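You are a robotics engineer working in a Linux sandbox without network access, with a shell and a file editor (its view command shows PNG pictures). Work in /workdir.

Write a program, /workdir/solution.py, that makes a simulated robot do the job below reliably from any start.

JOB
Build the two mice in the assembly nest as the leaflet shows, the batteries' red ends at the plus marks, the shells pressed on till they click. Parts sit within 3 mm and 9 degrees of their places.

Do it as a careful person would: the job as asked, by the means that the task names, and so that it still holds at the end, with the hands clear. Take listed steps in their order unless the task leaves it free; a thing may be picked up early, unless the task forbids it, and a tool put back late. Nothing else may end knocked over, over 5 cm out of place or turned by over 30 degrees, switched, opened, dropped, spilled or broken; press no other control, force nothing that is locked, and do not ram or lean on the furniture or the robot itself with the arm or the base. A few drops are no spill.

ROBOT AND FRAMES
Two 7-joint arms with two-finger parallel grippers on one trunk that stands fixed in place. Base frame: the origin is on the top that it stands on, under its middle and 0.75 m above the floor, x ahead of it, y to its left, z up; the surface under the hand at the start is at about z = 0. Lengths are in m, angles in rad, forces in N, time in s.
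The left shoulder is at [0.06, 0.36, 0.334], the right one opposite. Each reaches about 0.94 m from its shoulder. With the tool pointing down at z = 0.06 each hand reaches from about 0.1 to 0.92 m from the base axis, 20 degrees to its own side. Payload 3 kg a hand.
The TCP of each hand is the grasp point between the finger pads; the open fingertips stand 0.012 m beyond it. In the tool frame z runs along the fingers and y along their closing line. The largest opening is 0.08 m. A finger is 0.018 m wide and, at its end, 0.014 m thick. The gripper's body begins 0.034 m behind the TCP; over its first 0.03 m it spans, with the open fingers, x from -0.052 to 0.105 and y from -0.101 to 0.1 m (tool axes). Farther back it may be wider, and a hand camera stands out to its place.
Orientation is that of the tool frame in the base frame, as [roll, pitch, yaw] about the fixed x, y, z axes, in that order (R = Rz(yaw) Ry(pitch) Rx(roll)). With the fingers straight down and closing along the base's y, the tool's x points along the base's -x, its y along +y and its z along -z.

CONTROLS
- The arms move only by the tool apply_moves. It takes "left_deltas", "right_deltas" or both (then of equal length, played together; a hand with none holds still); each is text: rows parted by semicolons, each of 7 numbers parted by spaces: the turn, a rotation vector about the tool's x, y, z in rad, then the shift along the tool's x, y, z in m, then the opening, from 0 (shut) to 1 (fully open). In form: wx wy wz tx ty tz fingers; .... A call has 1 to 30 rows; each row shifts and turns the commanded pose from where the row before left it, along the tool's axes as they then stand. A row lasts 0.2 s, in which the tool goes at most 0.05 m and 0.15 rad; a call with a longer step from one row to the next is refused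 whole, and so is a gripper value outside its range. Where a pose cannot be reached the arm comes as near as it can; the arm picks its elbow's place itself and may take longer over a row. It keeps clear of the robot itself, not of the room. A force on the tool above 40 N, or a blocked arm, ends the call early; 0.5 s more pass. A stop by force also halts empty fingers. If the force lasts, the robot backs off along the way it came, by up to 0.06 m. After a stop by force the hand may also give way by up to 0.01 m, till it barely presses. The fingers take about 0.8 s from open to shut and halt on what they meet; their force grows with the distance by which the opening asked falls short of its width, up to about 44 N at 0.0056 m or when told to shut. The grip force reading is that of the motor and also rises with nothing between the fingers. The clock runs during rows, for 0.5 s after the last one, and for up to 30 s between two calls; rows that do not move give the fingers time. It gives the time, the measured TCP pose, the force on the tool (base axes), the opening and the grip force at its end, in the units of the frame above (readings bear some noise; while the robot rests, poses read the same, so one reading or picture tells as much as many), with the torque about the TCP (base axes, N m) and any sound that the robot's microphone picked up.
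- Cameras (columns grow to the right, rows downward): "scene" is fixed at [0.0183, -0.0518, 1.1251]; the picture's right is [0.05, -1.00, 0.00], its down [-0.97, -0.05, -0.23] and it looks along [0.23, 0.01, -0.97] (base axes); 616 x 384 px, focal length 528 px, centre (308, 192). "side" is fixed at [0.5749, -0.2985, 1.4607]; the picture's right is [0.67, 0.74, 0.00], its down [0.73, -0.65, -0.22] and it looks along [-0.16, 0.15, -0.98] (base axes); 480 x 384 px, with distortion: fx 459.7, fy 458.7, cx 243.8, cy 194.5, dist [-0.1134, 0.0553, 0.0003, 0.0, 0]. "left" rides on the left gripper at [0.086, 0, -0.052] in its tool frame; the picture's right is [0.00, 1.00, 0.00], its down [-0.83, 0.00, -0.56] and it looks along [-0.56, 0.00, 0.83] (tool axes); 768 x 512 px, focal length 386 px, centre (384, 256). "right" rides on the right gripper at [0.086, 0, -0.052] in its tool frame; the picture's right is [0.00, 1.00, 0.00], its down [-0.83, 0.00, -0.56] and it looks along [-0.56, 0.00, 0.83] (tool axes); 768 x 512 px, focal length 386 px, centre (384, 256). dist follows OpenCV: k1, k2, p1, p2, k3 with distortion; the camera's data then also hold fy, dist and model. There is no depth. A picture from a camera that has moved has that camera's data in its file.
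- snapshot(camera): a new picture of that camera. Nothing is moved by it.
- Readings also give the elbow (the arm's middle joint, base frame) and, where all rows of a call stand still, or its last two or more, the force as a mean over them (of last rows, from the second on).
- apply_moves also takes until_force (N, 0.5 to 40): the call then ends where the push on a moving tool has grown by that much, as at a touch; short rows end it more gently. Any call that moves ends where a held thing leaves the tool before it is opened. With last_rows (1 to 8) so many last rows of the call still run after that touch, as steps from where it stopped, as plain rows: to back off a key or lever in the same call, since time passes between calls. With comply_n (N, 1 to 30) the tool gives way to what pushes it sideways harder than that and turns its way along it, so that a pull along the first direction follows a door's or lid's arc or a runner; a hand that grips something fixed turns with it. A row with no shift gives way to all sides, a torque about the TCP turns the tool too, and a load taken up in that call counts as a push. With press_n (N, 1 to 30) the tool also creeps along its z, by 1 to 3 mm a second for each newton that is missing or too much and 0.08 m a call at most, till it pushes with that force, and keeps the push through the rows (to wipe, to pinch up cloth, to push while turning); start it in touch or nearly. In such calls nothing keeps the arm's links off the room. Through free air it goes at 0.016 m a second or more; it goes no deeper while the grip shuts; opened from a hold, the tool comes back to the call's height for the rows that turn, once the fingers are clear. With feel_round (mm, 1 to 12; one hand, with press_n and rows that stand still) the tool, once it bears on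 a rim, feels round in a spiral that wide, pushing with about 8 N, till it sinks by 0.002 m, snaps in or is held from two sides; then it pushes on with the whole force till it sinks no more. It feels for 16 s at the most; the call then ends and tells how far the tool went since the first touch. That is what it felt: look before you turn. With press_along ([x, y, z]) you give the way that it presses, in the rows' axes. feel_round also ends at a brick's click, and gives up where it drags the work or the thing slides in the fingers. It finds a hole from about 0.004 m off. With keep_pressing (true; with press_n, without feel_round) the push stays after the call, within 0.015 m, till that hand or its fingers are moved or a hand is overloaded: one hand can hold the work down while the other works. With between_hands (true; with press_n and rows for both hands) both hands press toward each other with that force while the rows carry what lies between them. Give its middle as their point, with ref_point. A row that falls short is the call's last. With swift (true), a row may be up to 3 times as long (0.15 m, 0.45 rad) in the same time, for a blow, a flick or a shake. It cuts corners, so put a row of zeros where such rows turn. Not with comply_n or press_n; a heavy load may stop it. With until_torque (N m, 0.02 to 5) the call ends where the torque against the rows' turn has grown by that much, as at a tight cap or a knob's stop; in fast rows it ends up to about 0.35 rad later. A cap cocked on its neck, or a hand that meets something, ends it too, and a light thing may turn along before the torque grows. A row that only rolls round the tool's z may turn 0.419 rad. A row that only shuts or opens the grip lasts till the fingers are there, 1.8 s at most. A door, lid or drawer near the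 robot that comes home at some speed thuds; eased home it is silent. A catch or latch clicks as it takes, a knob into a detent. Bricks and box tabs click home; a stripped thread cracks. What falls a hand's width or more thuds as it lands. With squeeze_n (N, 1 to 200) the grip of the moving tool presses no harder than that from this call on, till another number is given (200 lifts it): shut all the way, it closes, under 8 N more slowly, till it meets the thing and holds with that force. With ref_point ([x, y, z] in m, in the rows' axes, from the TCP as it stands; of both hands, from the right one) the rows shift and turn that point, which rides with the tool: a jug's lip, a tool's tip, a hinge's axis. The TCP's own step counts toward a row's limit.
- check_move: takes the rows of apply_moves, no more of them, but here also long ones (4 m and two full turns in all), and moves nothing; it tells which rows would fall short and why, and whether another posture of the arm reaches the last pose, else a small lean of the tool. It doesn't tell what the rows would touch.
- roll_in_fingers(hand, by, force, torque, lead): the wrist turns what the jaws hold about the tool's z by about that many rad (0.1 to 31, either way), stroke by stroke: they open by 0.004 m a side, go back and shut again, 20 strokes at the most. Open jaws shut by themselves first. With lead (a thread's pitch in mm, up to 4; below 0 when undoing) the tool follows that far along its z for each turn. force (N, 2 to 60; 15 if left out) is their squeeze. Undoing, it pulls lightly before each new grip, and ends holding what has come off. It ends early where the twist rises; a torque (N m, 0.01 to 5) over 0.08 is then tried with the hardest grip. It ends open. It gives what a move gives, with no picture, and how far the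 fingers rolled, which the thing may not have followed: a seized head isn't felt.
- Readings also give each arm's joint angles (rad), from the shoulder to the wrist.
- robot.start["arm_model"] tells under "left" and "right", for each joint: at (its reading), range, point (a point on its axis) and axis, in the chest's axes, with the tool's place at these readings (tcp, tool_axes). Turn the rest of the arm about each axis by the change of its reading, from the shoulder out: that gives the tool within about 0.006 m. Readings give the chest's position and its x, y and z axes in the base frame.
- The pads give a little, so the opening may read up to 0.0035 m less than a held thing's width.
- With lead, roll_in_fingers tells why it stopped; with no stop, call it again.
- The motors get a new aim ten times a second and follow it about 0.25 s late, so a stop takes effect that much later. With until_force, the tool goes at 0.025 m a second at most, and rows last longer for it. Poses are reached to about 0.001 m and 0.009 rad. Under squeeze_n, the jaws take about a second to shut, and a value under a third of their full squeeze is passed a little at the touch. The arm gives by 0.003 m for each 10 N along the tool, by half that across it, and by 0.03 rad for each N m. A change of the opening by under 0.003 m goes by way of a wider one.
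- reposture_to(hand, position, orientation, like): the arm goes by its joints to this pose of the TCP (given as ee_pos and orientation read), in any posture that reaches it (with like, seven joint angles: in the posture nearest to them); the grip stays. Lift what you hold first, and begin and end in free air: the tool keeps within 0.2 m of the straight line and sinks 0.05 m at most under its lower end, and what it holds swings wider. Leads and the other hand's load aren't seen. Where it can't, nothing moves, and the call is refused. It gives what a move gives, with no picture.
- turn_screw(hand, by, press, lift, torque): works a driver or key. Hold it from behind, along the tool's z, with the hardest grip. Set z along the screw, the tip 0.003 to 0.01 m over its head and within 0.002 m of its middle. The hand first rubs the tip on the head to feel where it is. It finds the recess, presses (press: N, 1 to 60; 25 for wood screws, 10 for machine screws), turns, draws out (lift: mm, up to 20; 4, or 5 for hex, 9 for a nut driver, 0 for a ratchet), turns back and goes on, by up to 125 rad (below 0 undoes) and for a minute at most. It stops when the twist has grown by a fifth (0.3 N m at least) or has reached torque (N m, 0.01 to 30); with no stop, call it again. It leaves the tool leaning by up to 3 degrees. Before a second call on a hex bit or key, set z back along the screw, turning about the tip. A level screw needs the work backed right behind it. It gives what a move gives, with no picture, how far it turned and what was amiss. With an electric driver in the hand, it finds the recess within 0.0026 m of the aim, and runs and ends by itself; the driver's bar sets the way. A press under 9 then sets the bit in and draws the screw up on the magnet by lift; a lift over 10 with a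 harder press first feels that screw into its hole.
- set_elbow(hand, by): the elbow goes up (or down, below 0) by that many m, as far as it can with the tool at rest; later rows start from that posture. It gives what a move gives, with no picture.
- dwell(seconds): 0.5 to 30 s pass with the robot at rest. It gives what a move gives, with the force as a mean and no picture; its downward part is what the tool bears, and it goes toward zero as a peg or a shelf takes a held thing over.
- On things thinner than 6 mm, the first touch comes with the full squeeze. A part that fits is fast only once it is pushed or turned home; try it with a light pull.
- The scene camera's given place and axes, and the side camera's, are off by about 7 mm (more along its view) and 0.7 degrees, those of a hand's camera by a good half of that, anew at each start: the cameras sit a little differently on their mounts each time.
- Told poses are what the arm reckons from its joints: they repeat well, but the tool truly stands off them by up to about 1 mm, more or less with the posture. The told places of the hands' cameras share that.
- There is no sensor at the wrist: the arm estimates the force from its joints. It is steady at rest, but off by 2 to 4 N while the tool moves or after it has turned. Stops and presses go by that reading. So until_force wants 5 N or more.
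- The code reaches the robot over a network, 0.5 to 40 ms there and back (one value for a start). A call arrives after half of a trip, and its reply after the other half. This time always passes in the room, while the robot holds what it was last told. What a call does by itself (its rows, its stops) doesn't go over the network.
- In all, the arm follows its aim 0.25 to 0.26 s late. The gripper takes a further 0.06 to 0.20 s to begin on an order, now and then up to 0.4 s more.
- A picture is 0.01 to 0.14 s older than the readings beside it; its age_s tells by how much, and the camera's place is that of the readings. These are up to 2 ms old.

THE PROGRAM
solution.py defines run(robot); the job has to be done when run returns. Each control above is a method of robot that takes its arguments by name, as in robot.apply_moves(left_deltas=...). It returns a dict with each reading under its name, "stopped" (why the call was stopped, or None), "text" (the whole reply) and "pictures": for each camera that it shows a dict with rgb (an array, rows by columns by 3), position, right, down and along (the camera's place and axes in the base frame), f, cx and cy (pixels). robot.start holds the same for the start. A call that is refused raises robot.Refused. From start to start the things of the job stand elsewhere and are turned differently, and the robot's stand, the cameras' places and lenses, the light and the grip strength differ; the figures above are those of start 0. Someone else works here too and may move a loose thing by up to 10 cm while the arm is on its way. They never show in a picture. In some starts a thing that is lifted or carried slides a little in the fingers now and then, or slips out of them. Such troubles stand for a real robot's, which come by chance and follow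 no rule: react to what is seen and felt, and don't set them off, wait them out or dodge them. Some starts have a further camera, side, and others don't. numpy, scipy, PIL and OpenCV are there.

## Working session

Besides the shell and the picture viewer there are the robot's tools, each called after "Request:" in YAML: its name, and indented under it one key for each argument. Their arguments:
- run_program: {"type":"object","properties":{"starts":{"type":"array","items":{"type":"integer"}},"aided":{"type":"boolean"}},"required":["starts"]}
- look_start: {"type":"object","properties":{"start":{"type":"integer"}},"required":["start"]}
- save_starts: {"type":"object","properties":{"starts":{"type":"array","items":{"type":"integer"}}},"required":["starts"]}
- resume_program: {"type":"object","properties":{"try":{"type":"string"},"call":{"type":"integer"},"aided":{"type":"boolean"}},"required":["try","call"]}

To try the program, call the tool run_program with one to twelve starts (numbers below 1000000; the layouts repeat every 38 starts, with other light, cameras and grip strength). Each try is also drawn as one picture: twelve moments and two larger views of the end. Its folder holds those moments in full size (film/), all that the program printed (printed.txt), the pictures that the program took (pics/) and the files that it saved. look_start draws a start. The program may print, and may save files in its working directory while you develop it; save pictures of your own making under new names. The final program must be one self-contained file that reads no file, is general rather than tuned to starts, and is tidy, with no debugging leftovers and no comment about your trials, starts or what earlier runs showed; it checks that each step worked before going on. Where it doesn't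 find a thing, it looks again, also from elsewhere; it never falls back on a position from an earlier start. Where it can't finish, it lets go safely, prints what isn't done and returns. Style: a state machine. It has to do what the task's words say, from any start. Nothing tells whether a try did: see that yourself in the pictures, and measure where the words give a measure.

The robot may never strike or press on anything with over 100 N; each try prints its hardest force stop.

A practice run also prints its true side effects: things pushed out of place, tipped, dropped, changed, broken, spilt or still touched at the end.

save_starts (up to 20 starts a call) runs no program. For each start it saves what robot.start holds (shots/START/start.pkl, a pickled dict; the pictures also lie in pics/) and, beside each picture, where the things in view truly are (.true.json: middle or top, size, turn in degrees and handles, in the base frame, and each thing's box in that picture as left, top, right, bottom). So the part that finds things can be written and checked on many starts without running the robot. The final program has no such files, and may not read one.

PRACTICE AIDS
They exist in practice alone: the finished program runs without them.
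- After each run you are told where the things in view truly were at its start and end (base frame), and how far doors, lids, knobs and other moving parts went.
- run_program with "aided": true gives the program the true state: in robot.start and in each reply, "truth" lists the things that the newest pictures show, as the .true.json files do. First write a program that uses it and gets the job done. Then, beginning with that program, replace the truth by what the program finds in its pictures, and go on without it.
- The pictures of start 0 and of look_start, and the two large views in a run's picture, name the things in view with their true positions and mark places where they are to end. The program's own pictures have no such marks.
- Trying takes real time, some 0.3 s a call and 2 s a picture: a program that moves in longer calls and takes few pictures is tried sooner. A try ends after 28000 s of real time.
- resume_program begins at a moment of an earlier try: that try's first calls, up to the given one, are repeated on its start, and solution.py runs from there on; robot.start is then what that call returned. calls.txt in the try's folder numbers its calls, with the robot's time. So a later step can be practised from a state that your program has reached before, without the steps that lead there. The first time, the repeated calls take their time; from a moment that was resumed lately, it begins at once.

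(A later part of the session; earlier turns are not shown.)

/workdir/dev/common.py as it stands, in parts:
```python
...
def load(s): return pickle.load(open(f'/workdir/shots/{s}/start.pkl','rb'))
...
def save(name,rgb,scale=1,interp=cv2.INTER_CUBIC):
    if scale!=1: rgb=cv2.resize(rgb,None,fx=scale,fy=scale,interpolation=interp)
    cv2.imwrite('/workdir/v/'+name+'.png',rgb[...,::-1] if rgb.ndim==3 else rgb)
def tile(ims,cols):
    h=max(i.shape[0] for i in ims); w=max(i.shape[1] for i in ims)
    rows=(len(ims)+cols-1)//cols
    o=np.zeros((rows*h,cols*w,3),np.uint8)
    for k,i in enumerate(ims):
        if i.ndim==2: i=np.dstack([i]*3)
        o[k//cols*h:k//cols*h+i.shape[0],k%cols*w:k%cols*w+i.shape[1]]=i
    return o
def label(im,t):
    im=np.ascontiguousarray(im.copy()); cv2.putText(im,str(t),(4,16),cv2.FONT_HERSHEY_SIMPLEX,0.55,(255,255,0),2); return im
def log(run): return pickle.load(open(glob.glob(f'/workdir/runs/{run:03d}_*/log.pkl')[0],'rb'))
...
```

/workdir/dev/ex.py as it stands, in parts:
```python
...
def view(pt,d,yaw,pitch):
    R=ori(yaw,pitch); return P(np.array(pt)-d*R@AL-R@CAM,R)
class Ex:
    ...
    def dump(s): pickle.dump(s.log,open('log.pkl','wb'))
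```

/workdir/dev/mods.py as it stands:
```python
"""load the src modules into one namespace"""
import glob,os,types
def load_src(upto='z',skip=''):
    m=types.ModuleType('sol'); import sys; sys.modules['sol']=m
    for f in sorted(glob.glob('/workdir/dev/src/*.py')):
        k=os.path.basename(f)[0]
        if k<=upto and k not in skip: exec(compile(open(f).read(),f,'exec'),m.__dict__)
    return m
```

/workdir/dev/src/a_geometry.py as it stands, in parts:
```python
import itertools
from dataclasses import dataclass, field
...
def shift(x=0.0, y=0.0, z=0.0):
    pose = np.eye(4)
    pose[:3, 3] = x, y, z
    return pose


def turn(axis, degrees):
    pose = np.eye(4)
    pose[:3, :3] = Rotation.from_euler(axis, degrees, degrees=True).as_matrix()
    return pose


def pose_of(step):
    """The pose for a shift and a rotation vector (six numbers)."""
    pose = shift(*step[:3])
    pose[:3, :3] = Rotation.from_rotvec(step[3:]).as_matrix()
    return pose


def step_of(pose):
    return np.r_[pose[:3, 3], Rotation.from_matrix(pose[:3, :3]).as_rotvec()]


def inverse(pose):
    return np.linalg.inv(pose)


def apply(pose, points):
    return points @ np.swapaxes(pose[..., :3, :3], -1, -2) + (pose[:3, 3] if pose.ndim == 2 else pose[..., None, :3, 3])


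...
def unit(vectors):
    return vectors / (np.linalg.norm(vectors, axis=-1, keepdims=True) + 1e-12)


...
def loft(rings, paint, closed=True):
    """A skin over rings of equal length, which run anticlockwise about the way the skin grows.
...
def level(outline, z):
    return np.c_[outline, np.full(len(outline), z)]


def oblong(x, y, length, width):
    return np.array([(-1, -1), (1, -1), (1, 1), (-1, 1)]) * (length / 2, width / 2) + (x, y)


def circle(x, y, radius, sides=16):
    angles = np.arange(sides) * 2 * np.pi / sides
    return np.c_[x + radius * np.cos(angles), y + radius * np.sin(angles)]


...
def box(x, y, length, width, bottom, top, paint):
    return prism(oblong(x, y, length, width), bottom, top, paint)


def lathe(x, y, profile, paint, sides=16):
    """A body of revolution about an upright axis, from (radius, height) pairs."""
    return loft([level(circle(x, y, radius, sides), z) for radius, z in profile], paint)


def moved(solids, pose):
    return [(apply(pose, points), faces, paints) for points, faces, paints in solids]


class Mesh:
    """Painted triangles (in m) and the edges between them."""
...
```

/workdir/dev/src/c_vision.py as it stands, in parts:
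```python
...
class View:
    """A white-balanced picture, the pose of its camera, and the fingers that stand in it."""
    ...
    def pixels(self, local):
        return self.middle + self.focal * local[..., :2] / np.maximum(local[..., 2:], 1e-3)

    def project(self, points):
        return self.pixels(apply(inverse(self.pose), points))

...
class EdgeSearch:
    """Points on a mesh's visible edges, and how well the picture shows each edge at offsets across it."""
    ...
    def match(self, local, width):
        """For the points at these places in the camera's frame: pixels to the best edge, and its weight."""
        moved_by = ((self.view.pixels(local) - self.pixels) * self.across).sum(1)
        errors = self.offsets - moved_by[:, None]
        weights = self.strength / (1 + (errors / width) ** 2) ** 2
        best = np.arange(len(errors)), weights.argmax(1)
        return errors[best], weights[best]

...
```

View /workdir/v/a.png

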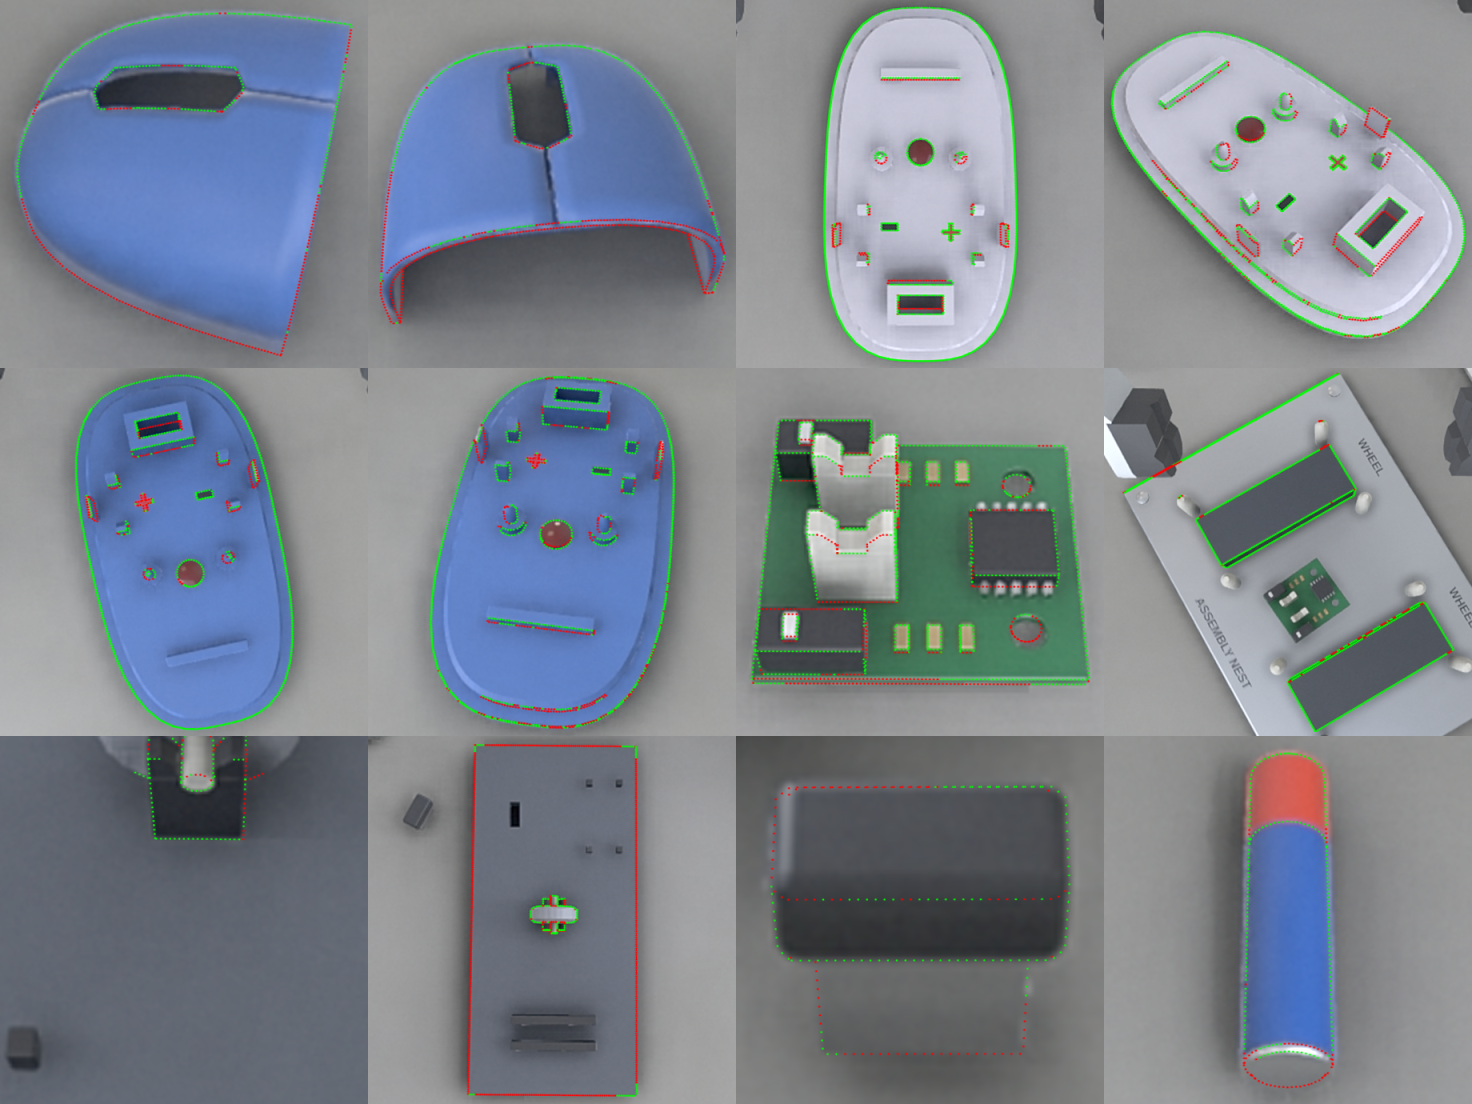

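```bash
cd /workdir/dev; cat > src/b_models.py <<'E'
# ---------------------------------------------------------------- the things of the job
# Each is drawn standing on z = 0 (round ones about their middle), with x toward the mouse's wheel end.

LENGTH, BREADTH, TAPER = 53.15, 28.65, 0.041    # the half sizes of a mouse's outline, and how it narrows


def mouse_outline(inset):
    angles = (np.arange(48) + 0.5) * np.pi / 24
    ring = np.c_[np.cos(angles), np.sin(angles)]
    ring /= (np.abs(ring) ** 3).sum(1, keepdims=True) ** (1 / 3)
    return ring * (LENGTH - inset, BREADTH - inset) * np.c_[np.ones(48), 1 - TAPER * ring[:, 0]]


def fork(x, y, bottom, notch, paint):
    solids = box(x, y, 10, 3.4, bottom, notch, paint)
    for side in (-1, 1):
        solids += loft([level(oblong(x + side * (10 - wide) / 2, y, wide, 3.4), notch + up)
                        for wide, up in ((3.25, 0), (3.25, 2), (1.5, 4))], paint)
    return solids


def base_mesh(paint):
    solids = loft([level(mouse_outline(inset), z) for inset, z in ((1.4, 0), (0, 5.7), (0.1, 6), (3, 6), (3, 8))], paint)
    solids += loft([level(oblong(-35, 0, *size), z) for size, z in (
        ((10.9, 18.4), 8), ((10.9, 18.4), 15), ((5.15, 12.65), 15), ((5.15, 12.65), 8.1))], [paint, paint, "hole"])
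    solids += box(31.4, 0, 2.9, 23.8, 8, 10.3, paint) + lathe(8, 0, [(4, 8), (4, 9.15)], "lens")
    solids += box(-14, 9.05, 2.1, 4.8, 8, 8.1, "hole")
    for side in (-1, 1):
        solids += lathe(6, side * 11.5, [(3.5, 8), (3.5, 10.5), (1.6, 10.5), (1.6, 13.9), (0.6, 16)], paint, 10)
        solids += box(-16, side * 23.85, 6, 0.6, 8, 16.2, paint)
        for end in (-1, 1):
            solids += loft([level(oblong(-16 + end * (7.1 + cut), side * 16.5, 2.9 - 2 * cut, 3), z)
                            for cut, z in ((0, 8), (0, 12.4), (0.85, 14.4))], paint)
    return Mesh(solids)


def board_mesh():
    solids = box(0, 0, 40.8, 35.7, 0, 1.4, "green") + box(-12, 0, 10.8, 9.9, 1.4, 4.2, "black")
    for side in (-1, 1):
        solids += box(12.9, side * 14.45, 12.5, 5.6, 1.4, 7.6, "black")
        solids += box(15.2, side * 14.45, 1.6, 2.9, 7.6, 8.8, "cream")
        solids += fork(7.95, side * 5.6, 1.4, 13, "cream")
        for pad in range(3):
            solids += box(-5.75 + 4 * pad, side * 12.6, 1.65, 3.3, 1.4, 2.2, "gold")
    return Mesh(solids)


def wheel_mesh():
    solids = lathe(0, 0, [(9, -3.4), (10.7, -2.3), (10.7, 2.3), (9, 3.4)], "tyre", 24)
    for ends in ((-8.55, -3.4), (3.4, 8.55)):
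        solids += lathe(0, 0, [(1.6, z) for z in ends], "cream", 10)
    return Mesh(moved(solids, turn("x", 90)))


def battery_mesh():
    """Its red end points along -y."""
    profile = [(4.4, -21.5), (4.95, -20.9), (4.95, 9.4), (4.95, 20.6), (4.4, 21.2), (1.8, 21.2), (1.8, 22.2)]
    return Mesh(moved(lathe(0, 0, profile, ["plate", "cell", "red", "plate", "plate", "plate"], 20), turn("x", 90)))


def receiver_mesh():
    def ring(inset, z):
        x, y = 3.76 - inset, 7.8 - inset
        half = np.array([(x, 0.7 - y), (x, y - 0.7), (x - 0.7, y), (0.7 - x, y)])
        return level(np.vstack([half, -half]), z)
    cap = loft([ring(0.5, 11.4), ring(0, 12), ring(0, 17.6), ring(0.5, 18.2)], "black")
    return Mesh(cap + box(0, 0, 4.4, 11.9, 0, 11.4, "steel"))


def shell_mesh(paint, end):
    """The button shell (end 1) or the battery cover (end -1), drawn about the middle of the whole mouse."""
    def height(x, y):
        u = x / LENGTH
        out = (abs(u) ** 3 + np.abs(y / BREADTH / (1 - TAPER * u)) ** 3) ** (1 / 3)
        return 7 + (23.4 - 2.35 * u - 4.9 * u * u) * np.maximum(1 - out ** 2.29, 0) ** 0.369

    def section(x, scale=1.0):
        half = np.array([1, 1, 0.993, 0.972, 0.935, 0.88, 0.8, 0.69, 0.55, 0.38, 0.2])
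        y = end * np.r_[half, 0, -half[::-1]] * BREADTH * (1 - TAPER * x / LENGTH) * (1 - abs(x / LENGTH) ** 3) ** (1 / 3)
        z = np.r_[0, 7, height(x, y[2:-2]), 7, 0]
        return np.c_[np.full(len(y), x), y * scale, z * scale]

    cut = 1.7 if end > 0 else 0.5
    places = cut + (end * LENGTH - cut) * np.array([0, .15, .3, .43, .55, .66, .75, .83, .89, .935, .968, .988, .998, .99999])
    rings = [section(x, 0.95) for x in places[8::-2]] + [section(x) for x in places]
    solids = loft(rings, ["hole"] * 4 + [paint] * 14, closed=False)
    if end > 0:
        slot = [(x, np.array([y, 0, -y])) for x, y in zip((16.1, 18.2, 25, 31.5, 38.3, 40.4), (0.75, *[4.47] * 4, 0.75))]
        solids += loft([np.c_[np.full(3, x), y, height(x, y) + 0.15] for x, y in slot], "hole", closed=False)
    return Mesh(solids)


def nest_mesh():
    solids = loft([level(oblong(0, 0, 159.8 - cut, 229.6 - cut), z) for cut, z in ((0, 0), (0, 7), (2, 8))], "plate")
    for y in (-55, 55):
        solids += box(0, y, 91.8, 31.7, 8, 19.6, "black")
        for x, out in itertools.product((45.8, -45.6), (-1, 1)):
            solids += lathe(x, y + out * (25 if x > 0 else 26.5), [(3.9, 8), (3.9, 24.6), (1.8, 27.8)], "cream", 10)
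    return Mesh(solids)


def holder_mesh():
    return Mesh(box(0, 0, 80, 170, 0, 11.8, "slate") + fork(0, 5.3, 11.8, 24.1, "hole") + fork(0, -5.3, 11.8, 24.1, "hole"))


@functools.lru_cache(maxsize=64)
def fingers_mesh(opening):
    """Both fingers in the tool's frame, for an opening in mm."""
    edge = np.array([(8.7, -5.7), (8.6, 8.5), (7.4, 10.4), (5, 11.8)])
    edge = np.vstack([edge * (-1, 1), edge[::-1]])
    finger = loft([np.c_[edge[:, 0], np.full(8, y), edge[:, 1]] for y in (0, 9.25, 14.15)], ["rubber", "finger"])
    finger += loft([level(oblong(0, y, wide, 7.7), z)
                    for y, wide, z in ((21, 20.5, -45), (21, 20.5, -22.6), (11.85, 16.6, -5.7))], "finger")
    finger = moved(finger, shift(y=opening / 2))
    return Mesh(finger + moved(finger, turn("z", 180)))
E
sed -i 's/^import itertools/import functools\nimport itertools/' src/a_geometry.py
cat > /tmp/a.py <<'E'
import sys; sys.path.insert(0,'/workdir/dev')
from common import *
np.set_printoptions(suppress=True,linewidth=200,precision=4)
s=load(0); m=s['arm_model']['left']
for k in m: print(k,np.array(m[k]) if not isinstance(m[k],str) else m[k])
L=log(6)
ims=[label(p['rgb'][::-1,::-1],p['tag']) for p in L if p['tag'] in('hand','arm','post')]
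ims.append(load(0)['pictures']['side']['rgb'])
save('a',tile(ims,2))
E
python /tmp/a.py
```

```text
at [ 0.1407  0.077   0.0799  2.1804 -0.0075  0.8837  0.2255]
range [[-2.8623  2.8623]
 [-1.7279  1.7279]
 [-2.8623  2.8623]
 [ 0.1047  3.0369]
 [-2.8623  2.8623]
 [-0.576   3.1241]
 [-3.6477  2.0769]]
point [[0.06   0.36   0.    ]
 [0.06   0.36   0.    ]
 [0.0841 0.3566 0.3151]
 [0.1643 0.3386 0.3088]
 [0.505  0.2612 0.1292]
 [0.505  0.2612 0.1292]
 [0.5908 0.2415 0.0223]]
axis [[ 0.      0.     -1.    ]
 [ 0.1403  0.9901  0.    ]
 [-0.0762  0.0108 -0.997 ]
 [ 0.2186  0.9758 -0.0061]
 [-0.7539  0.1729  0.6338]
 [ 0.2233  0.9748 -0.0003]
 [-0.0006  0.0004  1.    ]]
slides [False False False False False False False]
tcp [ 0.5909  0.2414 -0.0777]
tool_axes [[-1.     -0.0003 -0.0006]
 [-0.0003  1.     -0.0004]
 [ 0.0006 -0.0004 -1.    ]]
```

View /workdir/v/a.png

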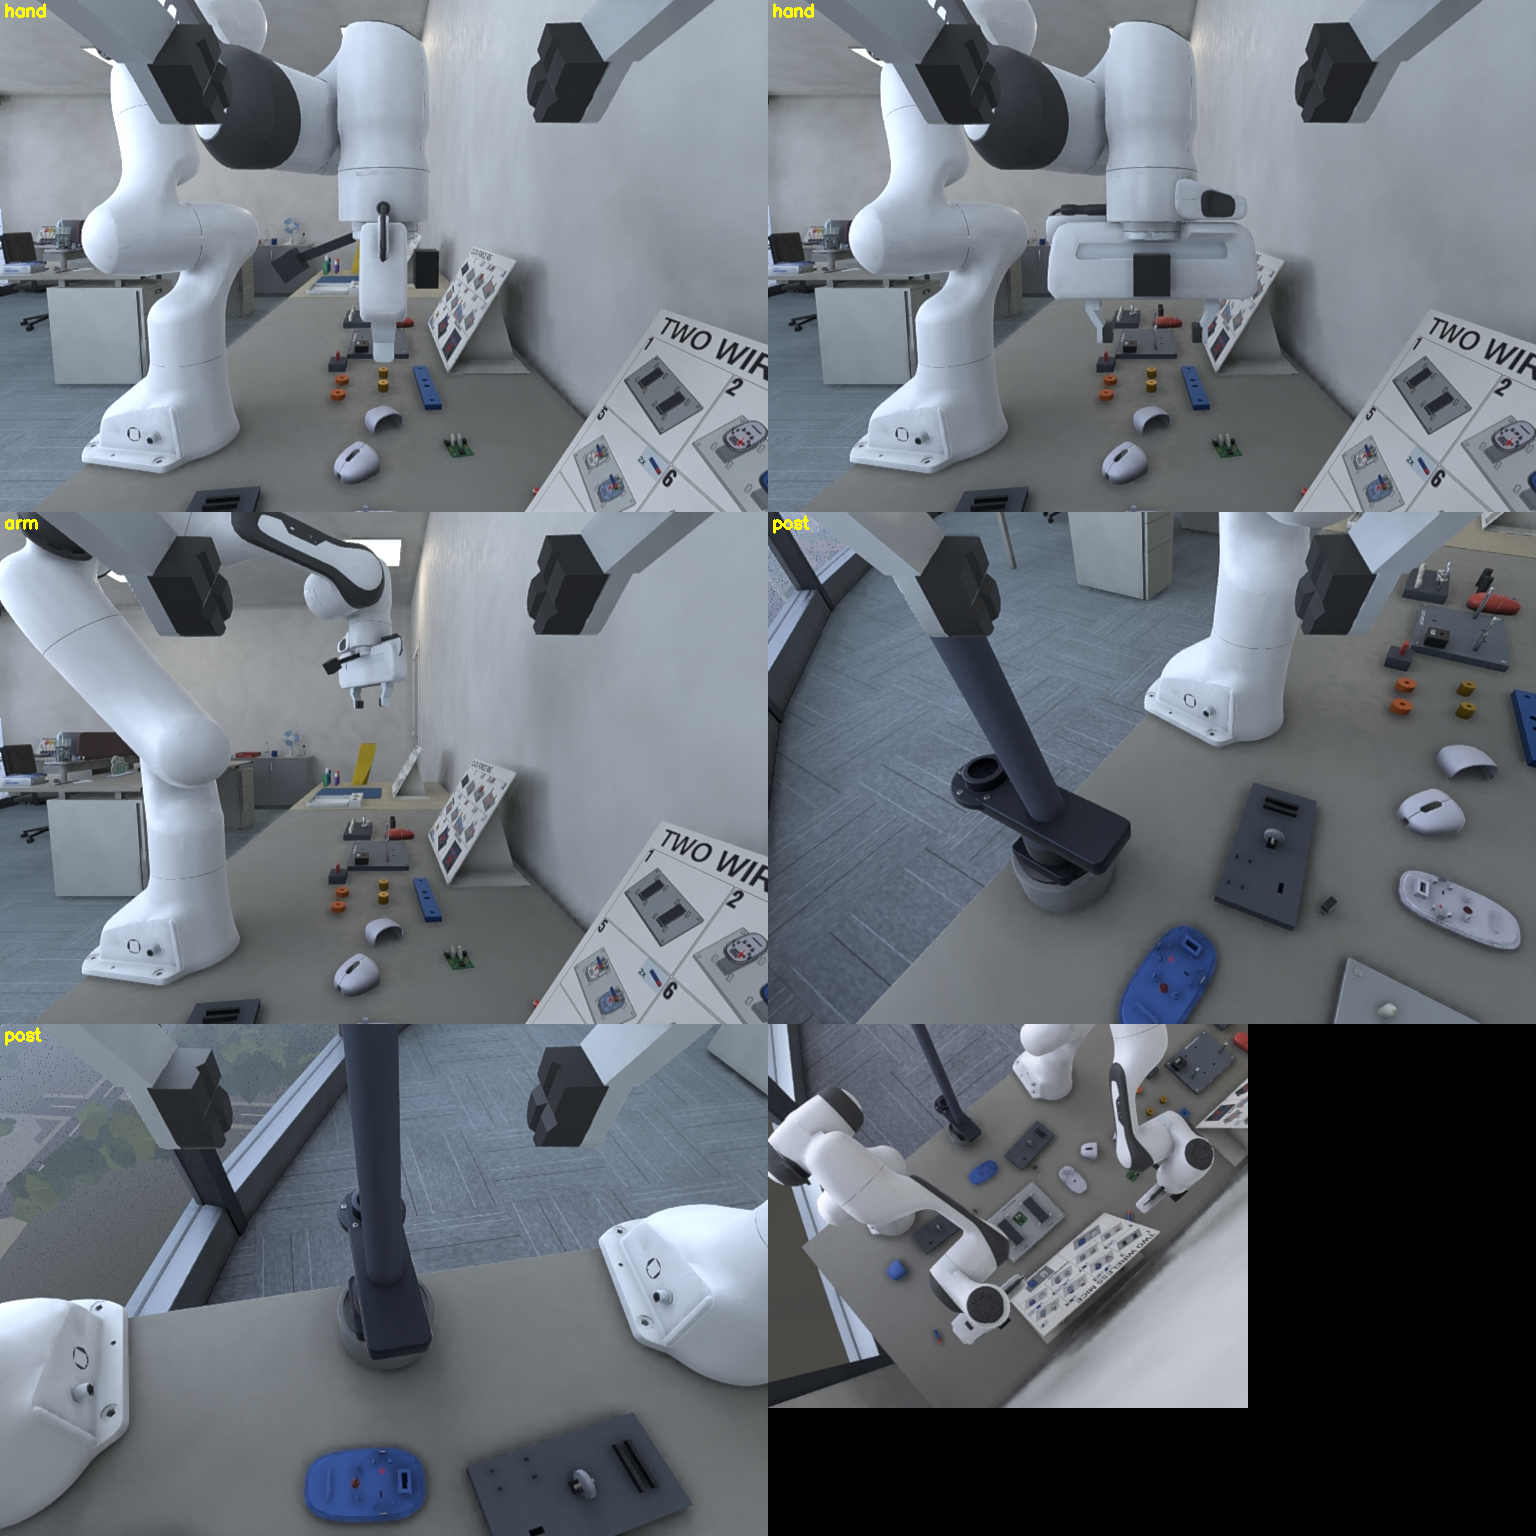

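```bash
cd /workdir/dev; cat > src/d_arm.py <<'E'
# ---------------------------------------------------------------- arms

DOWN = np.diag([-1.0, 1.0, -1.0, 1.0])      # the tool pointing down, its camera toward -x
TIP = 11.8 * MM                             # how far the fingertips stand beyond the TCP
OPEN = 0.08

HAND_BALLS = np.array(  # x, y, z, radius in the tool's frame
    [(0, y, z, 0.033) for y in (-0.072, -0.036, 0, 0.036, 0.072) for z in (-0.064, -0.088)]
    + [(0.092, 0, -0.058, 0.026), (0.055, 0, -0.085, 0.02), (-0.032, 0, -0.066, 0.026)]
    + [(0, 0, -0.13, 0.085), (0, 0, -0.19, 0.056), (0, 0, -0.25, 0.056)])


class Arm:
    """One arm's kinematics, its shape as balls, and what was last read of it."""

    def __init__(self, name, model, chest):
        self.name = name
        self.zero, self.limits = np.array(model["at"]), np.array(model["range"])
        self.anchors = apply(chest, np.array(model["point"]))
        self.axes = unit(np.array(model["axis"]) @ chest[:3, :3].T)
        self.cross = np.cross(np.eye(3), self.axes[:, None])
        tool = shift(*model["tcp"])
        tool[:3, :3] = Rotation.from_matrix(np.transpose(model["tool_axes"])).as_matrix()
        self.tool_at_zero = chest @ tool
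        self.shoulder = self.anchors[0]
        self._shape()
        self.pose = self.joints = self.width = self.force = None
        self.opening = OPEN
        self.mount = self.tint = self.held = self.grip = None

    def _shape(self):
        shoulder, _, upper, elbow, wrist = self.anchors[:5]
        along = self.axes[4] * np.sign(self.axes[4] @ (wrist - elbow))
        fore = wrist - along * (along @ (wrist - elbow))
        balls = [(0, shoulder * (1, 1, share), 0.085) for share in (0.1, 0.35, 0.6)]
        balls += [(1, shoulder + side * self.axes[1], 0.07) for side in (-0.06, 0.06)]
        balls += [(1, shoulder + share * (upper - shoulder), 0.07) for share in (0.4, 0.7)]
        balls += [(3, elbow + side * self.axes[3], 0.07) for side in (-0.05, 0.05)]
        balls += [(3, fore + share * (wrist - fore), 0.068) for share in (0.1, 0.35)]
        balls += [(4, fore + share * (wrist - fore) + side * self.axes[5], 0.06)
                  for share, side in ((0.6, 0.04), (0.8, 0.065), (1, 0.07), (1, 0))]
        balls += [(6, apply(self.tool_at_zero, ball[:3]), ball[3]) for ball in HAND_BALLS]
        self.ball_links, self.ball_centres, self.radii = map(np.array, zip(*balls))

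    def links(self, joints):
        change = (np.atleast_2d(joints) - self.zero)[..., None, None]
        links = np.tile(np.eye(4), change.shape[:2] + (1, 1))
        links[..., :3, :3] += np.sin(change) * self.cross + (1 - np.cos(change)) * (self.cross @ self.cross)
        links[..., :3, 3] = self.anchors - (links[..., :3, :3] @ self.anchors[..., None])[..., 0]
        for joint in range(1, 7):
            links[:, joint] = links[:, joint - 1] @ links[:, joint]
        return links

    def tool(self, joints):
        return self.links(joints)[:, 6] @ self.tool_at_zero

    def balls(self, joints):
        links = self.links(joints)[:, self.ball_links]
        return (links[..., :3, :3] @ self.ball_centres[..., None])[..., 0] + links[..., :3, 3]

    def solve(self, poses, seeds):
        """Joint angles for tool poses, with the third joint kept as in the seeds, and which of them are good."""
        joints = np.array(np.broadcast_to(seeds, np.broadcast_shapes(np.shape(seeds), poses.shape[:-2] + (7,))), ndmin=2)
        poses = np.broadcast_to(poses, (len(joints), 4, 4))
        free, busy = [0, 1, 3, 4, 5, 6], np.arange(len(joints))
        for _ in range(30):
            links = self.links(joints[busy])
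            tool = links[:, 6] @ self.tool_at_zero
            twist = Rotation.from_matrix(poses[busy, :3, :3] @ tool[:, :3, :3].transpose(0, 2, 1)).as_rotvec()
            error = np.c_[poses[busy, :3, 3] - tool[:, :3, 3], 0.3 * twist]
            off = np.abs(error).max(1) > 1e-4
            busy, links, tool, error = busy[off], links[off], tool[off], error[off]
            if not len(busy):
                break
            axes = (links[..., :3, :3] @ self.axes[..., None])[..., 0]
            anchors = (links[..., :3, :3] @ self.anchors[..., None])[..., 0] + links[..., :3, 3]
            slopes = np.concatenate([np.cross(axes, tool[:, None, :3, 3] - anchors), 0.3 * axes], 2)[:, free]
            step = np.linalg.solve(slopes @ slopes.transpose(0, 2, 1) + 2e-4 * np.eye(6), slopes @ error[..., None])[..., 0]
            joints[np.ix_(busy, free)] += step * np.minimum(1, 0.6 / (np.abs(step).max(1, keepdims=True) + 1e-9))
        middle = self.limits.mean(1)
        joints = (joints - middle + np.pi) % (2 * np.pi) - np.pi + middle
        good = self.spare(joints) > 0.06
        good[busy] = False
        return joints, good

    def spare(self, joints):
        """How far the joints are from their nearest limit."""
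        return np.minimum(joints - self.limits[:, 0], self.limits[:, 1] - joints).min(-1)

    def postures(self, poses, swivel=0.0):
        """Elbow-up joint angles for tool poses, and which of them are good."""
        poses = poses.reshape(-1, 4, 4)
        wrist = apply(poses, np.array([[0, 0, -0.2]]))[:, 0] - self.shoulder
        seeds = np.tile([0, 0, swivel, 2.3, 0, 0.8, 0], (len(poses), 1))
        seeds[:, 0] = np.arctan2(wrist[:, 1], wrist[:, 0]) * self.axes[0, 2] - swivel
        roll = self.tool(seeds)[:, :3, :3].transpose(0, 2, 1) @ poses[:, :3, :3]
        sense = self.axes[6] @ self.tool_at_zero[:3, 2]
        seeds[:, 6] = sense * np.arctan2(roll[:, 1, 0] - roll[:, 0, 1], roll[:, 0, 0] + roll[:, 1, 1])
        return self.solve(poses, seeds)
E
cat > src/e_rig.py <<'E'
# ---------------------------------------------------------------- the robot's controls

class Rig:
    """The robot, with its readings kept in the arms."""

    def __init__(self, robot):
        self.robot = robot
        start = robot.start
        chest = shift(*start["chest position"])
        chest[:3, :3] = np.transpose(start["chest axes"])
        self.arms = [Arm(name, start["arm_model"][name], chest) for name in ("left", "right")]
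        self.clicks = 0
        self.read(start)
        for arm in self.arms:
            arm.mount = inverse(arm.pose) @ camera_pose(start["pictures"][arm.name])

    def read(self, reply):
        for arm in self.arms:
            arm.pose = shift(*reply[arm.name + "_ee_pos"])
            arm.pose[:3, :3] = Rotation.from_euler("xyz", reply[arm.name + "_orientation"]).as_matrix()
            arm.joints = np.array(reply[arm.name + "_joint angles"])
            arm.width, arm.force = reply[arm.name + "_width"], np.array(reply[arm.name + "_force"])
        self.last = reply
        return not reply.get("stopped")

    def rows(self, arm, steps, **options):
        """Play steps (shift and turn, in the tool's axes); true if nothing stopped them."""
        rows = [" ".join(f"{value:.6f}" for value in (*step[3:], *step[:3], arm.opening / OPEN)) for step in steps]
        return all(self.read(self.robot.apply_moves(**{arm.name + "_deltas": "; ".join(rows[first:first + 30])}, **options))
                   for first in range(0, len(rows), 30))

    def slide(self, arm, *poses, pace=0.02, rest=2, **options):
        """Go straight through these poses, at a pace in m a row."""
        steps, here = [], arm.pose
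        for pose in poses:
            whole = step_of(inverse(here) @ pose)
            count = int(max(np.linalg.norm(whole[:3]) / pace, np.linalg.norm(whole[3:]) / 0.12)) + 1
            way = [pose_of(whole * k / count) for k in range(count + 1)]
            steps += [step_of(inverse(a) @ b) for a, b in zip(way, way[1:])]
            here = pose
        return self.rows(arm, steps + [np.zeros(6)] * rest, **options)

    def jaws(self, arm, opening, squeeze=200):
        arm.opening = float(np.clip(opening, 0, OPEN))
        self.rows(arm, [np.zeros(6)] * 3, squeeze_n=squeeze)

    def swing(self, arm, joints, pose=None):
        """Go by the joints to a posture; true if the arm got there."""
        pose = arm.tool(joints)[0] if pose is None else pose
        angles = Rotation.from_matrix(pose[:3, :3]).as_euler("xyz")
        try:
            return self.read(self.robot.reposture_to(hand=arm.name, position=pose[:3, 3].tolist(),
                                                     orientation=angles.tolist(), like=joints.tolist()))
        except self.robot.Refused:
            return False

    def look(self, arm):
        reply = self.robot.snapshot(camera=arm.name)
        picture = reply["pictures"][arm.name]
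        rgb = picture["rgb"].astype(np.float32)
        if arm.tint is None:
            arm.tint = unit(np.median(rgb[200:].reshape(-1, 3), axis=0)) * 3 ** 0.5
        rgb /= (arm.tint * np.median(rgb[200::4, ::4])).astype(np.float32)
        fingers = [(fingers_mesh(round(arm.width / MM, 1)), arm.pose)]
        return View(rgb, (picture["f"], picture["cx"], picture["cy"]), arm.pose @ arm.mount, fingers)


def camera_pose(picture):
    pose = shift(*picture["position"])
    pose[:3, :3] = Rotation.from_matrix(np.transpose([picture[key] for key in ("right", "down", "along")])).as_matrix()
    return pose
E
cat > lab.py <<'E'
"""physical experiments on start 0 (known hand-eye)"""
import mods,pickle,os,cv2,numpy as np
S=mods.load_src('e'); globals().update({k:v for k,v in S.__dict__.items() if not k.startswith('__')})
from common import tile,label,load
np.set_printoptions(suppress=True,linewidth=200,precision=2)
NOM=np.eye(4); NOM[:3,:3]=Rotation.from_matrix(np.array([[0,-.828,-.5607],[1,0,0],[0,-.5607,.828]])).as_matrix(); NOM[:3,3]=[.086,0,-.052]
HT={'left':np.r_[.6e-3,3.89e-3,-3.6e-3,np.radians([-.12,-.053,.028])],'right':np.r_[-1.53e-3,-3.33e-3,-.4e-3,np.radians([-.049,.231,.216])]}
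def F(x,y,z,yaw): return shift(x,y,z)@turn('z',yaw)
def d6(a,b):
    s=step_of(inverse(a)@b); return np.r_[s[:3]/MM,s[3:]/DEG]
def draw(view,items,size=420,half=None,gamma=.7):
    """items: (mesh,pose,others)"""
    es=[EdgeSearch(view,m,p,o+view.fingers,2) for m,p,o in items]; px=np.vstack([e.pixels for e in es]+[view.project(apply(items[0][1],items[0][0].points))])
    lo,hi=px.min(0),px.max(0); c=(lo+hi)/2; half=half or (hi-lo).max()/2+10; s=size/2/half
    M=np.array([[-s,0,(c[0]+half)*s],[0,-s,(c[1]+half)*s]])
    im=cv2.warpAffine(view.rgb,M,(size,size),flags=cv2.INTER_CUBIC); im=(255*np.clip(im/2.3,0,1)**gamma).astype(np.uint8)
    for e,(m,p,o) in zip(es,items):
        if len(e.points):
            w=e.match(apply(inverse(view.pose)@p,e.points),2.)[1]
            for q,k in zip(e.pixels@M[:,:2].T+M[:,2],w): cv2.circle(im,tuple((q*16).astype(int)),10,(0,255,0) if k>.3 else (255,0,0),-1,cv2.LINE_AA,4)
    return im
MESH=dict(wbase=base_mesh('white'),bbase=base_mesh('blue'),board=board_mesh(),wheel=wheel_mesh(),bat=battery_mesh(),rx=receiver_mesh(),wshell=shell_mesh('white',1),bshell=shell_mesh('blue',1),wcover=shell_mesh('white',-1),bcover=shell_mesh('blue',-1),nest=nest_mesh(),holder=holder_mesh())
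def world0():
    W=dict(nest=F(.3648,-.06,0,0),holder1=F(.1853,.1349,0,6.5),holder2=F(.202,-.278,0,-3),wbase=F(.3715,.1589,0,0),bbase=F(.1512,-.0457,0,-98),board1=F(.4941,.3231,0,101.6),board2=F(.352,-.063,.008,185),
      wheel1=F(.1853,.1349,.0258,6.5),wheel2=F(.202,-.278,.0258,-3),bat1=F(.59,.208,.0052,225),bat2=F(.457,-.506,.0052,72),rx1=F(.2573,.0925,0,-21),rx2=F(.235,-.154,0,-81),
      wshell=F(.3528,.2889,0,-134.1),bshell=F(.3584,-.2795,0,75.5),wcover=F(.3853,.3748,0,-59.9),bcover=F(.214,-.473,0,91)@shift(.0263))
    return W
class Lab:
    def __init__(s,robot,state=None):
        s0=load(0); st=robot.start
        class R:
            start=s0; Refused=robot.Refused
            def __getattr__(_,k):
                f=getattr(robot,k)
                def g(**kw): s.n+=1; return f(**kw)
                return g
        s.n=0; s.rig=Rig(R()); s.rig.read(st); s.L,s.R=s.rig.arms; s.ims=[]; s.views=[]
        for a in s.rig.arms: a.mount=NOM@pose_of(HT[a.name]); a.opening=a.width; a.tint=unit(np.median(s0['pictures'][a.name]['rgb'][200:].reshape(-1,3),0))*3**.5
        s.W=world0()
        if state: s.W,s.n=pickle.load(open(f'/workdir/dev/state_{state}.pkl','rb'))
    def mark(s,name): pickle.dump((s.W,s.n),open(f'/workdir/dev/state_{name}.pkl','wb')); print('MARK',name,s.n)
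    def m(s,k): return MESH[k.rstrip('12')]
    def others(s,k,r=.25): return [(s.m(j),p) for j,p in s.W.items() if j!=k and np.linalg.norm(p[:2,3]-s.W[k][:2,3])<r]
    def go(s,a,T):
        q,ok=a.postures(T); assert ok[0],('no ik',T[:3,3],q); assert s.rig.swing(a,q[0],T),'refused'
    def look(s,a,tag):
        v=s.rig.look(a); s.views.append((tag,v.rgb.astype('f2'),v.pose,a.pose,a.width,dict(s.W))); return v
    def fit(s,k,v,slack,axes=None,reaches=(8,4,2)):
        slack=np.r_[np.array(slack[:3])*MM,np.array(slack[3:])*DEG]
        r=fit(s.m(k),s.W[k],[v],s.others(k),slack,reaches,axes); print('  fit',k,d6(s.W[k],r.pose),'%.2f'%r.score,int(r.length)); s.W[k]=r.pose; return r
    def show(s,v,tag,*ks): s.ims.append(label(draw(v,[(s.m(k),s.W[k],s.others(k)) for k in ks]),tag))
    def say(s,a,t):
        r=s.rig.last; ex={k:v for k,v in r.items() if not k.startswith(('left','right','chest')) and k not in('text','pictures','time_s','truth') and v}
        print('  ',t,'z %.1f'%(a.pose[2,3]/MM),'F',a.force,'w %.1f'%(a.width/MM),'g',r[a.name+'_grip_force'],ex)
    def pick(s,a,k,G,width,squeeze=200,gap=.012):
        print('PICK',k); rig=s.rig; T=s.W[k]@G
        rig.jaws(a,OPEN); s.go(a,shift(z=.11-T[2,3])@T); rig.slide(a,shift(z=.045)@T)
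        v=s.look(a,'pre '+k); s.fit(k,v,(3,3,.2,.2,.2,5),reaches=(10,5,2)); T=s.W[k]@G; s.show(v,'pre',k)
        a.opening=min(OPEN,width+gap); rig.slide(a,shift(z=.02)@T,rest=3); rig.slide(a,T,pace=.005,until_force=8); s.say(a,'down '+str(d6(T,a.pose)))
        a.grip=inverse(a.pose)@s.W[k]; rig.jaws(a,0,squeeze); s.say(a,'shut'); a.held=k
        rig.slide(a,shift(z=.11-T[2,3])@T); s.say(a,'up'); s.inhand(a,'held')
    def inhand(s,a,tag,v=None):
        k=a.held; s.W[k]=a.pose@a.grip; v=v or s.look(a,tag+' '+k); s.fit(k,v,(2,.5,.5,1,4,1.5),a.pose[:3,:3]); a.grip=inverse(a.pose)@s.W[k]; s.show(v,tag,k); return v
    def hover(s,a,on,seat,h):
        """on: name of the target thing; returns tool pose at the seat"""
        k=a.held; T=s.W[on]@seat@inverse(a.grip); s.go(a,shift(z=.12-T[2,3])@T); s.rig.slide(a,shift(z=h)@T)
        s.W[k]=a.pose@a.grip; v=s.look(a,'hover '+k); s.fit(k,v,(2,.5,.5,1,4,1.5),a.pose[:3,:3]); a.grip=inverse(a.pose)@s.W[k]
        s.fit(on,v,(1.5,1.5,.3,.3,.3,1)); s.show(v,'hover',k,on); return s.W[on]@seat@inverse(a.grip)
    def push(s,a,T,above,beyond,force,pace=.001):
        s.rig.slide(a,shift(z=above)@T); s.say(a,'above '+str(d6(T,a.pose)))
        s.rig.slide(a,shift(z=-beyond)@T,pace=pace,until_force=force); s.say(a,'pushed '+str(d6(T,a.pose)))
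    def release(s,a,on,seat,gap=.008):
        k=a.held; s.rig.jaws(a,a.width+gap); s.say(a,'open'); a.held=None; s.rig.slide(a,shift(z=.035)@a.pose); s.rig.jaws(a,OPEN)
        s.W[k]=s.W[on]@seat; v=s.look(a,'after '+k); s.fit(k,v,(2,2,2,3,3,3)); s.show(v,'after',k); s.rig.slide(a,shift(z=.12-a.pose[2,3])@a.pose)
    def park(s,a): s.go(a,F(.36,a.shoulder[1]*.95,.2,0)@DOWN)
    def done(s):
        if s.ims: cv2.imwrite('/workdir/v/lab.png',tile(s.ims,4)[...,::-1])
        pickle.dump(s.views,open('views.pkl','wb'))
def G(x,tip,yaw=0): return shift(x*MM,0,tip*MM+TIP)@turn('z',yaw)@DOWN
SEAT=dict(wbase=shift(0,.055,.0198),bbase=shift(0,-.055,.0198),board=shift(.0192,0,.0105),wheel=shift(.00795,0,.0146),bat=shift(-.016,0,.0132),rx=shift(-.035,0,.008),shell=shift(z=.006))
E
cat > ../solution.py <<'E'
import sys; sys.path.insert(0,'/workdir/dev')
from lab import *
def run(robot):
    x=Lab(robot); L,R=x.L,x.R; rig=x.rig
    try:
        for a in (L,R): x.go(a,F(.36,a.shoulder[1]*.95,.36,0)@DOWN)
        x.pick(R,'board2',G(7.95,9.8,180),.0146,25)
        x.W['spot']=F(.42,-.37,0,0); T=x.W['spot']@inverse(R.grip); del x.W['spot']
        x.go(R,shift(z=.08)@T); x.push(R,T,.005,.003,6); x.release(R,'nest',inverse(x.W['nest'])@F(.42,-.37,0,0)); x.park(R)
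        x.pick(L,'wbase',G(-5,1.2),.0574)
        T=x.hover(L,'nest',SEAT['wbase'],.022); x.push(L,T,.009,.004,6); x.release(L,'nest',SEAT['wbase']); x.mark('a')
        x.pick(L,'board1',G(7.95,9.8),.0146,25)
        T=x.hover(L,'wbase',SEAT['board'],.015); x.push(L,T,.007,.004,6); x.release(L,'wbase',SEAT['board']); x.park(L); x.mark('b')
    finally: x.done()
E
python -c "
from lab import *
a=Rig(type('R',(),{'start':load(0)})).arms
for k in a: print(d6(k.tool(k.joints)[0],k.pose),k.postures(k.pose),k.joints, d6(NOM,k.mount))"
```

```text
[ 0.24  0.22  0.33 -0.04  0.09  0.02] (array([[0.22, 0.08, 0.  , 2.18, 0.  , 0.88, 0.22]]), array([ True])) [ 0.14  0.08  0.08  2.18 -0.01  0.88  0.23] [ 0.43 -1.07 -1.09 -0.05  0.01 -0.09]
[ 0.19 -0.36 -0.04  0.04  0.01  0.03] (array([[ 0.09, -0.24,  0.  ,  2.34, -0.  ,  1.04,  0.09]]), array([ True])) [ 0.01 -0.24  0.07  2.34  0.02  1.04  0.07] [ 0.92 -1.03  0.27  0.   -0.   -0.01]
```

Request:
run_program:
  starts: [0]

```text
start 0: the program crashed; ended at 32 s after 19 calls; force stops 0; side effects: none; picture: runs/007_start0/film.png
truly, at the start (base frame, m): white mouse base middle [0.372, 0.159, 0.008], turned -90.0 degrees; circuit board middle [0.494, 0.323, 0.009], turned 12.0 degrees; scroll wheel middle [0.185, 0.135, 0.026], turned -83.0 degrees; red-tipped battery middle [0.59, 0.208, 0.005], turned 135.0 degrees; small receiver middle [0.257, 0.092, 0.009], turned 69.0 degrees; blue mouse base middle [0.151, -0.046, 0.008], turned 172.0 degrees; circuit board middle [0.352, -0.063, 0.017], turned 95.0 degrees; scroll wheel middle [0.202, -0.278, 0.026], turned -93.0 degrees; red-tipped battery middle [0.457, -0.506, 0.005], turned -18.0 degrees; small receiver middle [0.235, -0.154, 0.009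], turned -171.0 degrees; white button shell middle [0.334, 0.269, 0.015], turned 136.0 degrees; white battery cover middle [0.372, 0.398, 0.015], turned -150.0 degrees; blue button shell middle [0.365, -0.253, 0.015], turned -14.0 degrees; blue battery cover middle [0.214, -0.473, 0.015], turned 1.0 degrees; leaflet middle [0.613, -0.057, 0.133], turned -92.0 degrees; guide bridge middle [0.465, 0.54, 0.006], turned -87.0 degrees
truly, at the end (base frame, m): white mouse base middle [0.372, 0.159, 0.008], turned -90.0 degrees; circuit board middle [0.494, 0.323, 0.009], turned 12.0 degrees; scroll wheel middle [0.185, 0.135, 0.026], turned -83.0 degrees; red-tipped battery middle [0.59, 0.208, 0.005], turned 135.0 degrees; small receiver middle [0.257, 0.092, 0.009], turned 69.0 degrees; blue mouse base middle [0.151, -0.046, 0.008], turned 172.0 degrees; circuit board middle [0.421, -0.37, 0.009], turned -89.0 degrees; scroll wheel middle [0.202, -0.278, 0.026], turned -93.0 degrees; red-tipped battery middle [0.457, -0.506, 0.005], turned -18.0 degrees; small receiver middle [0.235, -0.154, 0.009], turned -171.0 degrees; white button shell middle [0.334, 0.269, 0.015], turned 136.0 degrees; white battery cover middle [0.372, 0.398, 0.015], turned -150.0 degrees; blue button shell middle [0.365, -0.253, 0.015], turned -14.0 degrees; blue battery cover middle [0.214, -0.473, 0.015], turned 1.0 degrees; parts holder middle [0.201, -0.278, 0.014], turned -93.0 degrees; leaflet middle [0.613, -0.057, 0.133], turned -92.0 degrees
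PICK board2
  fit board2 [-0.37 -0.18  0.02  0.02 -0.06  0.2 ] 0.79 667
   down [-0.05  0.1   0.23  0.01 -0.06  0.19] z 29.4 F [-0.2  0.2 -0.1] w 27.2 g 0.0 {}
   shut z 29.3 F [-0.2  0.1 -0.1] w 14.0 g 22.9 {}
   up z 110.2 F [-0.4  1.2 -0.1] w 14.0 g 22.8 {}
  fit board2 [ 0.13 -0.01 -0.14  0.2  -0.04 -0.14] 0.66 560
   above [-0.19  0.22 -4.79  0.1  -0.01  0.19] z 26.3 F [ 0.1  0.5 -2.7] w 14.0 g 23.3 {}
   pushed [ 0.22  0.    0.21  0.09 -0.07 -0.33] z 21.3 F [-0.4  0.3 -0.9] w 14.0 g 23.1 {'stopped': "stopped in row 8 (right hand): the force on the tool changed by as much as was asked; the commanded pose now lies on the row's line, as far along as the tool got", 'stopped in row 8 (right hand)': "the force on the tool changed by as much as was asked; the commanded pose now lies on the row's line, as far along as the tool got"}
   open z 21.3 F [-0.6  0.  -0.9] w 22.0 g 0.0 {}
  fit board2 [ 0.46 -0.33 -0.03  0.08 -0.41  0.34] 0.77 688
Traceback (most recent call last):
  File "solution.py", line 9, in run
    x.go(R,shift(z=.08)@T); x.push(R,T,.005,.003,6); x.release(R,'nest',inverse(x.W['nest'])@F(.42,-.37,0,0)); x.park(R)
                                                                                                               ~~~~~~^^^
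  File "/workdir/dev/lab.py", line 75, in park
    def park(s,a): s.go(a,F(.36,a.shoulder[1]*.95,.2,0)@DOWN)
                   ~~~~^^^^^^^^^^^^^^^^^^^^^^^^^^^^^^^^^^^^^^
  File "/workdir/dev/lab.py", line 45, in go
    q,ok=a.postures(T); assert ok[0],('no ik',T[:3,3],q); assert s.rig.swing(a,q[0],T),'refused'
                               ~~^^^
AssertionError: ('no ik', array([ 0.36, -0.34,  0.2 ]), array([[ 0.06, -0.57,  0.  ,  3.  , -0.  ,  0.71,  0.06]]))
```

```bash
cd /workdir/dev; python - <<'E'
s=open('lab.py').read()
s=s.replace("F(.36,a.shoulder[1]*.95,.2,0)@DOWN","F(.42,a.shoulder[1]*1.1,.2,0)@DOWN")
s=s.replace("ex={k:v for k,v in r.items() if not k.startswith(('left','right','chest')) and","ex={k:str(v)[:60] for k,v in r.items() if not k.startswith(('left','right','chest','stopped in')) and")
s=s.replace("    def done(s):\n","    def done(s):\n        print('\\n'*3+' '*2000)\n")
open('lab.py','w').write(s)
E
cat > ../solution.py <<'E'
import sys; sys.path.insert(0,'/workdir/dev')
from lab import *
def run(robot):
    x=Lab(robot); L,R=x.L,x.R; rig=x.rig
    try:
        for a in (L,R): x.go(a,F(.40,a.shoulder[1]*.95,.36,0)@DOWN)
        x.pick(R,'board2',G(7.95,9.8,180),.0146,25)
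        T=F(.42,-.37,0,0)@inverse(R.grip)
        x.go(R,shift(z=.08)@T); x.push(R,T,.005,.003,6); x.release(R,'nest',inverse(x.W['nest'])@F(.42,-.37,0,0)); x.park(R); x.ims=[]
        x.pick(L,'wbase',G(-5,1.2),.0574)
        T=x.hover(L,'nest',SEAT['wbase'],.022); x.push(L,T,.009,.004,6); x.release(L,'nest',SEAT['wbase']); x.mark('a')
        x.pick(L,'board1',G(7.95,9.8),.0146,25)
        T=x.hover(L,'wbase',SEAT['board'],.015); x.push(L,T,.007,.004,6); x.release(L,'wbase',SEAT['board']); x.park(L); x.mark('b')
        x.pick(R,'wheel1',G(0,3.6),.0068,25)
        T=x.hover(R,'board1',SEAT['wheel'],.015); x.push(R,T,.008,.004,6); x.release(R,'board1',SEAT['wheel']); x.mark('c')
        x.pick(R,'bat2',G(0,-2.2,90),.0104,25)
        T=x.hover(R,'wbase',SEAT['bat'],.02); x.push(R,T,.01,.0,6); x.release(R,'wbase',SEAT['bat'],.004); x.mark('d')
    finally: x.done()
E
```

```text
(no output)
```

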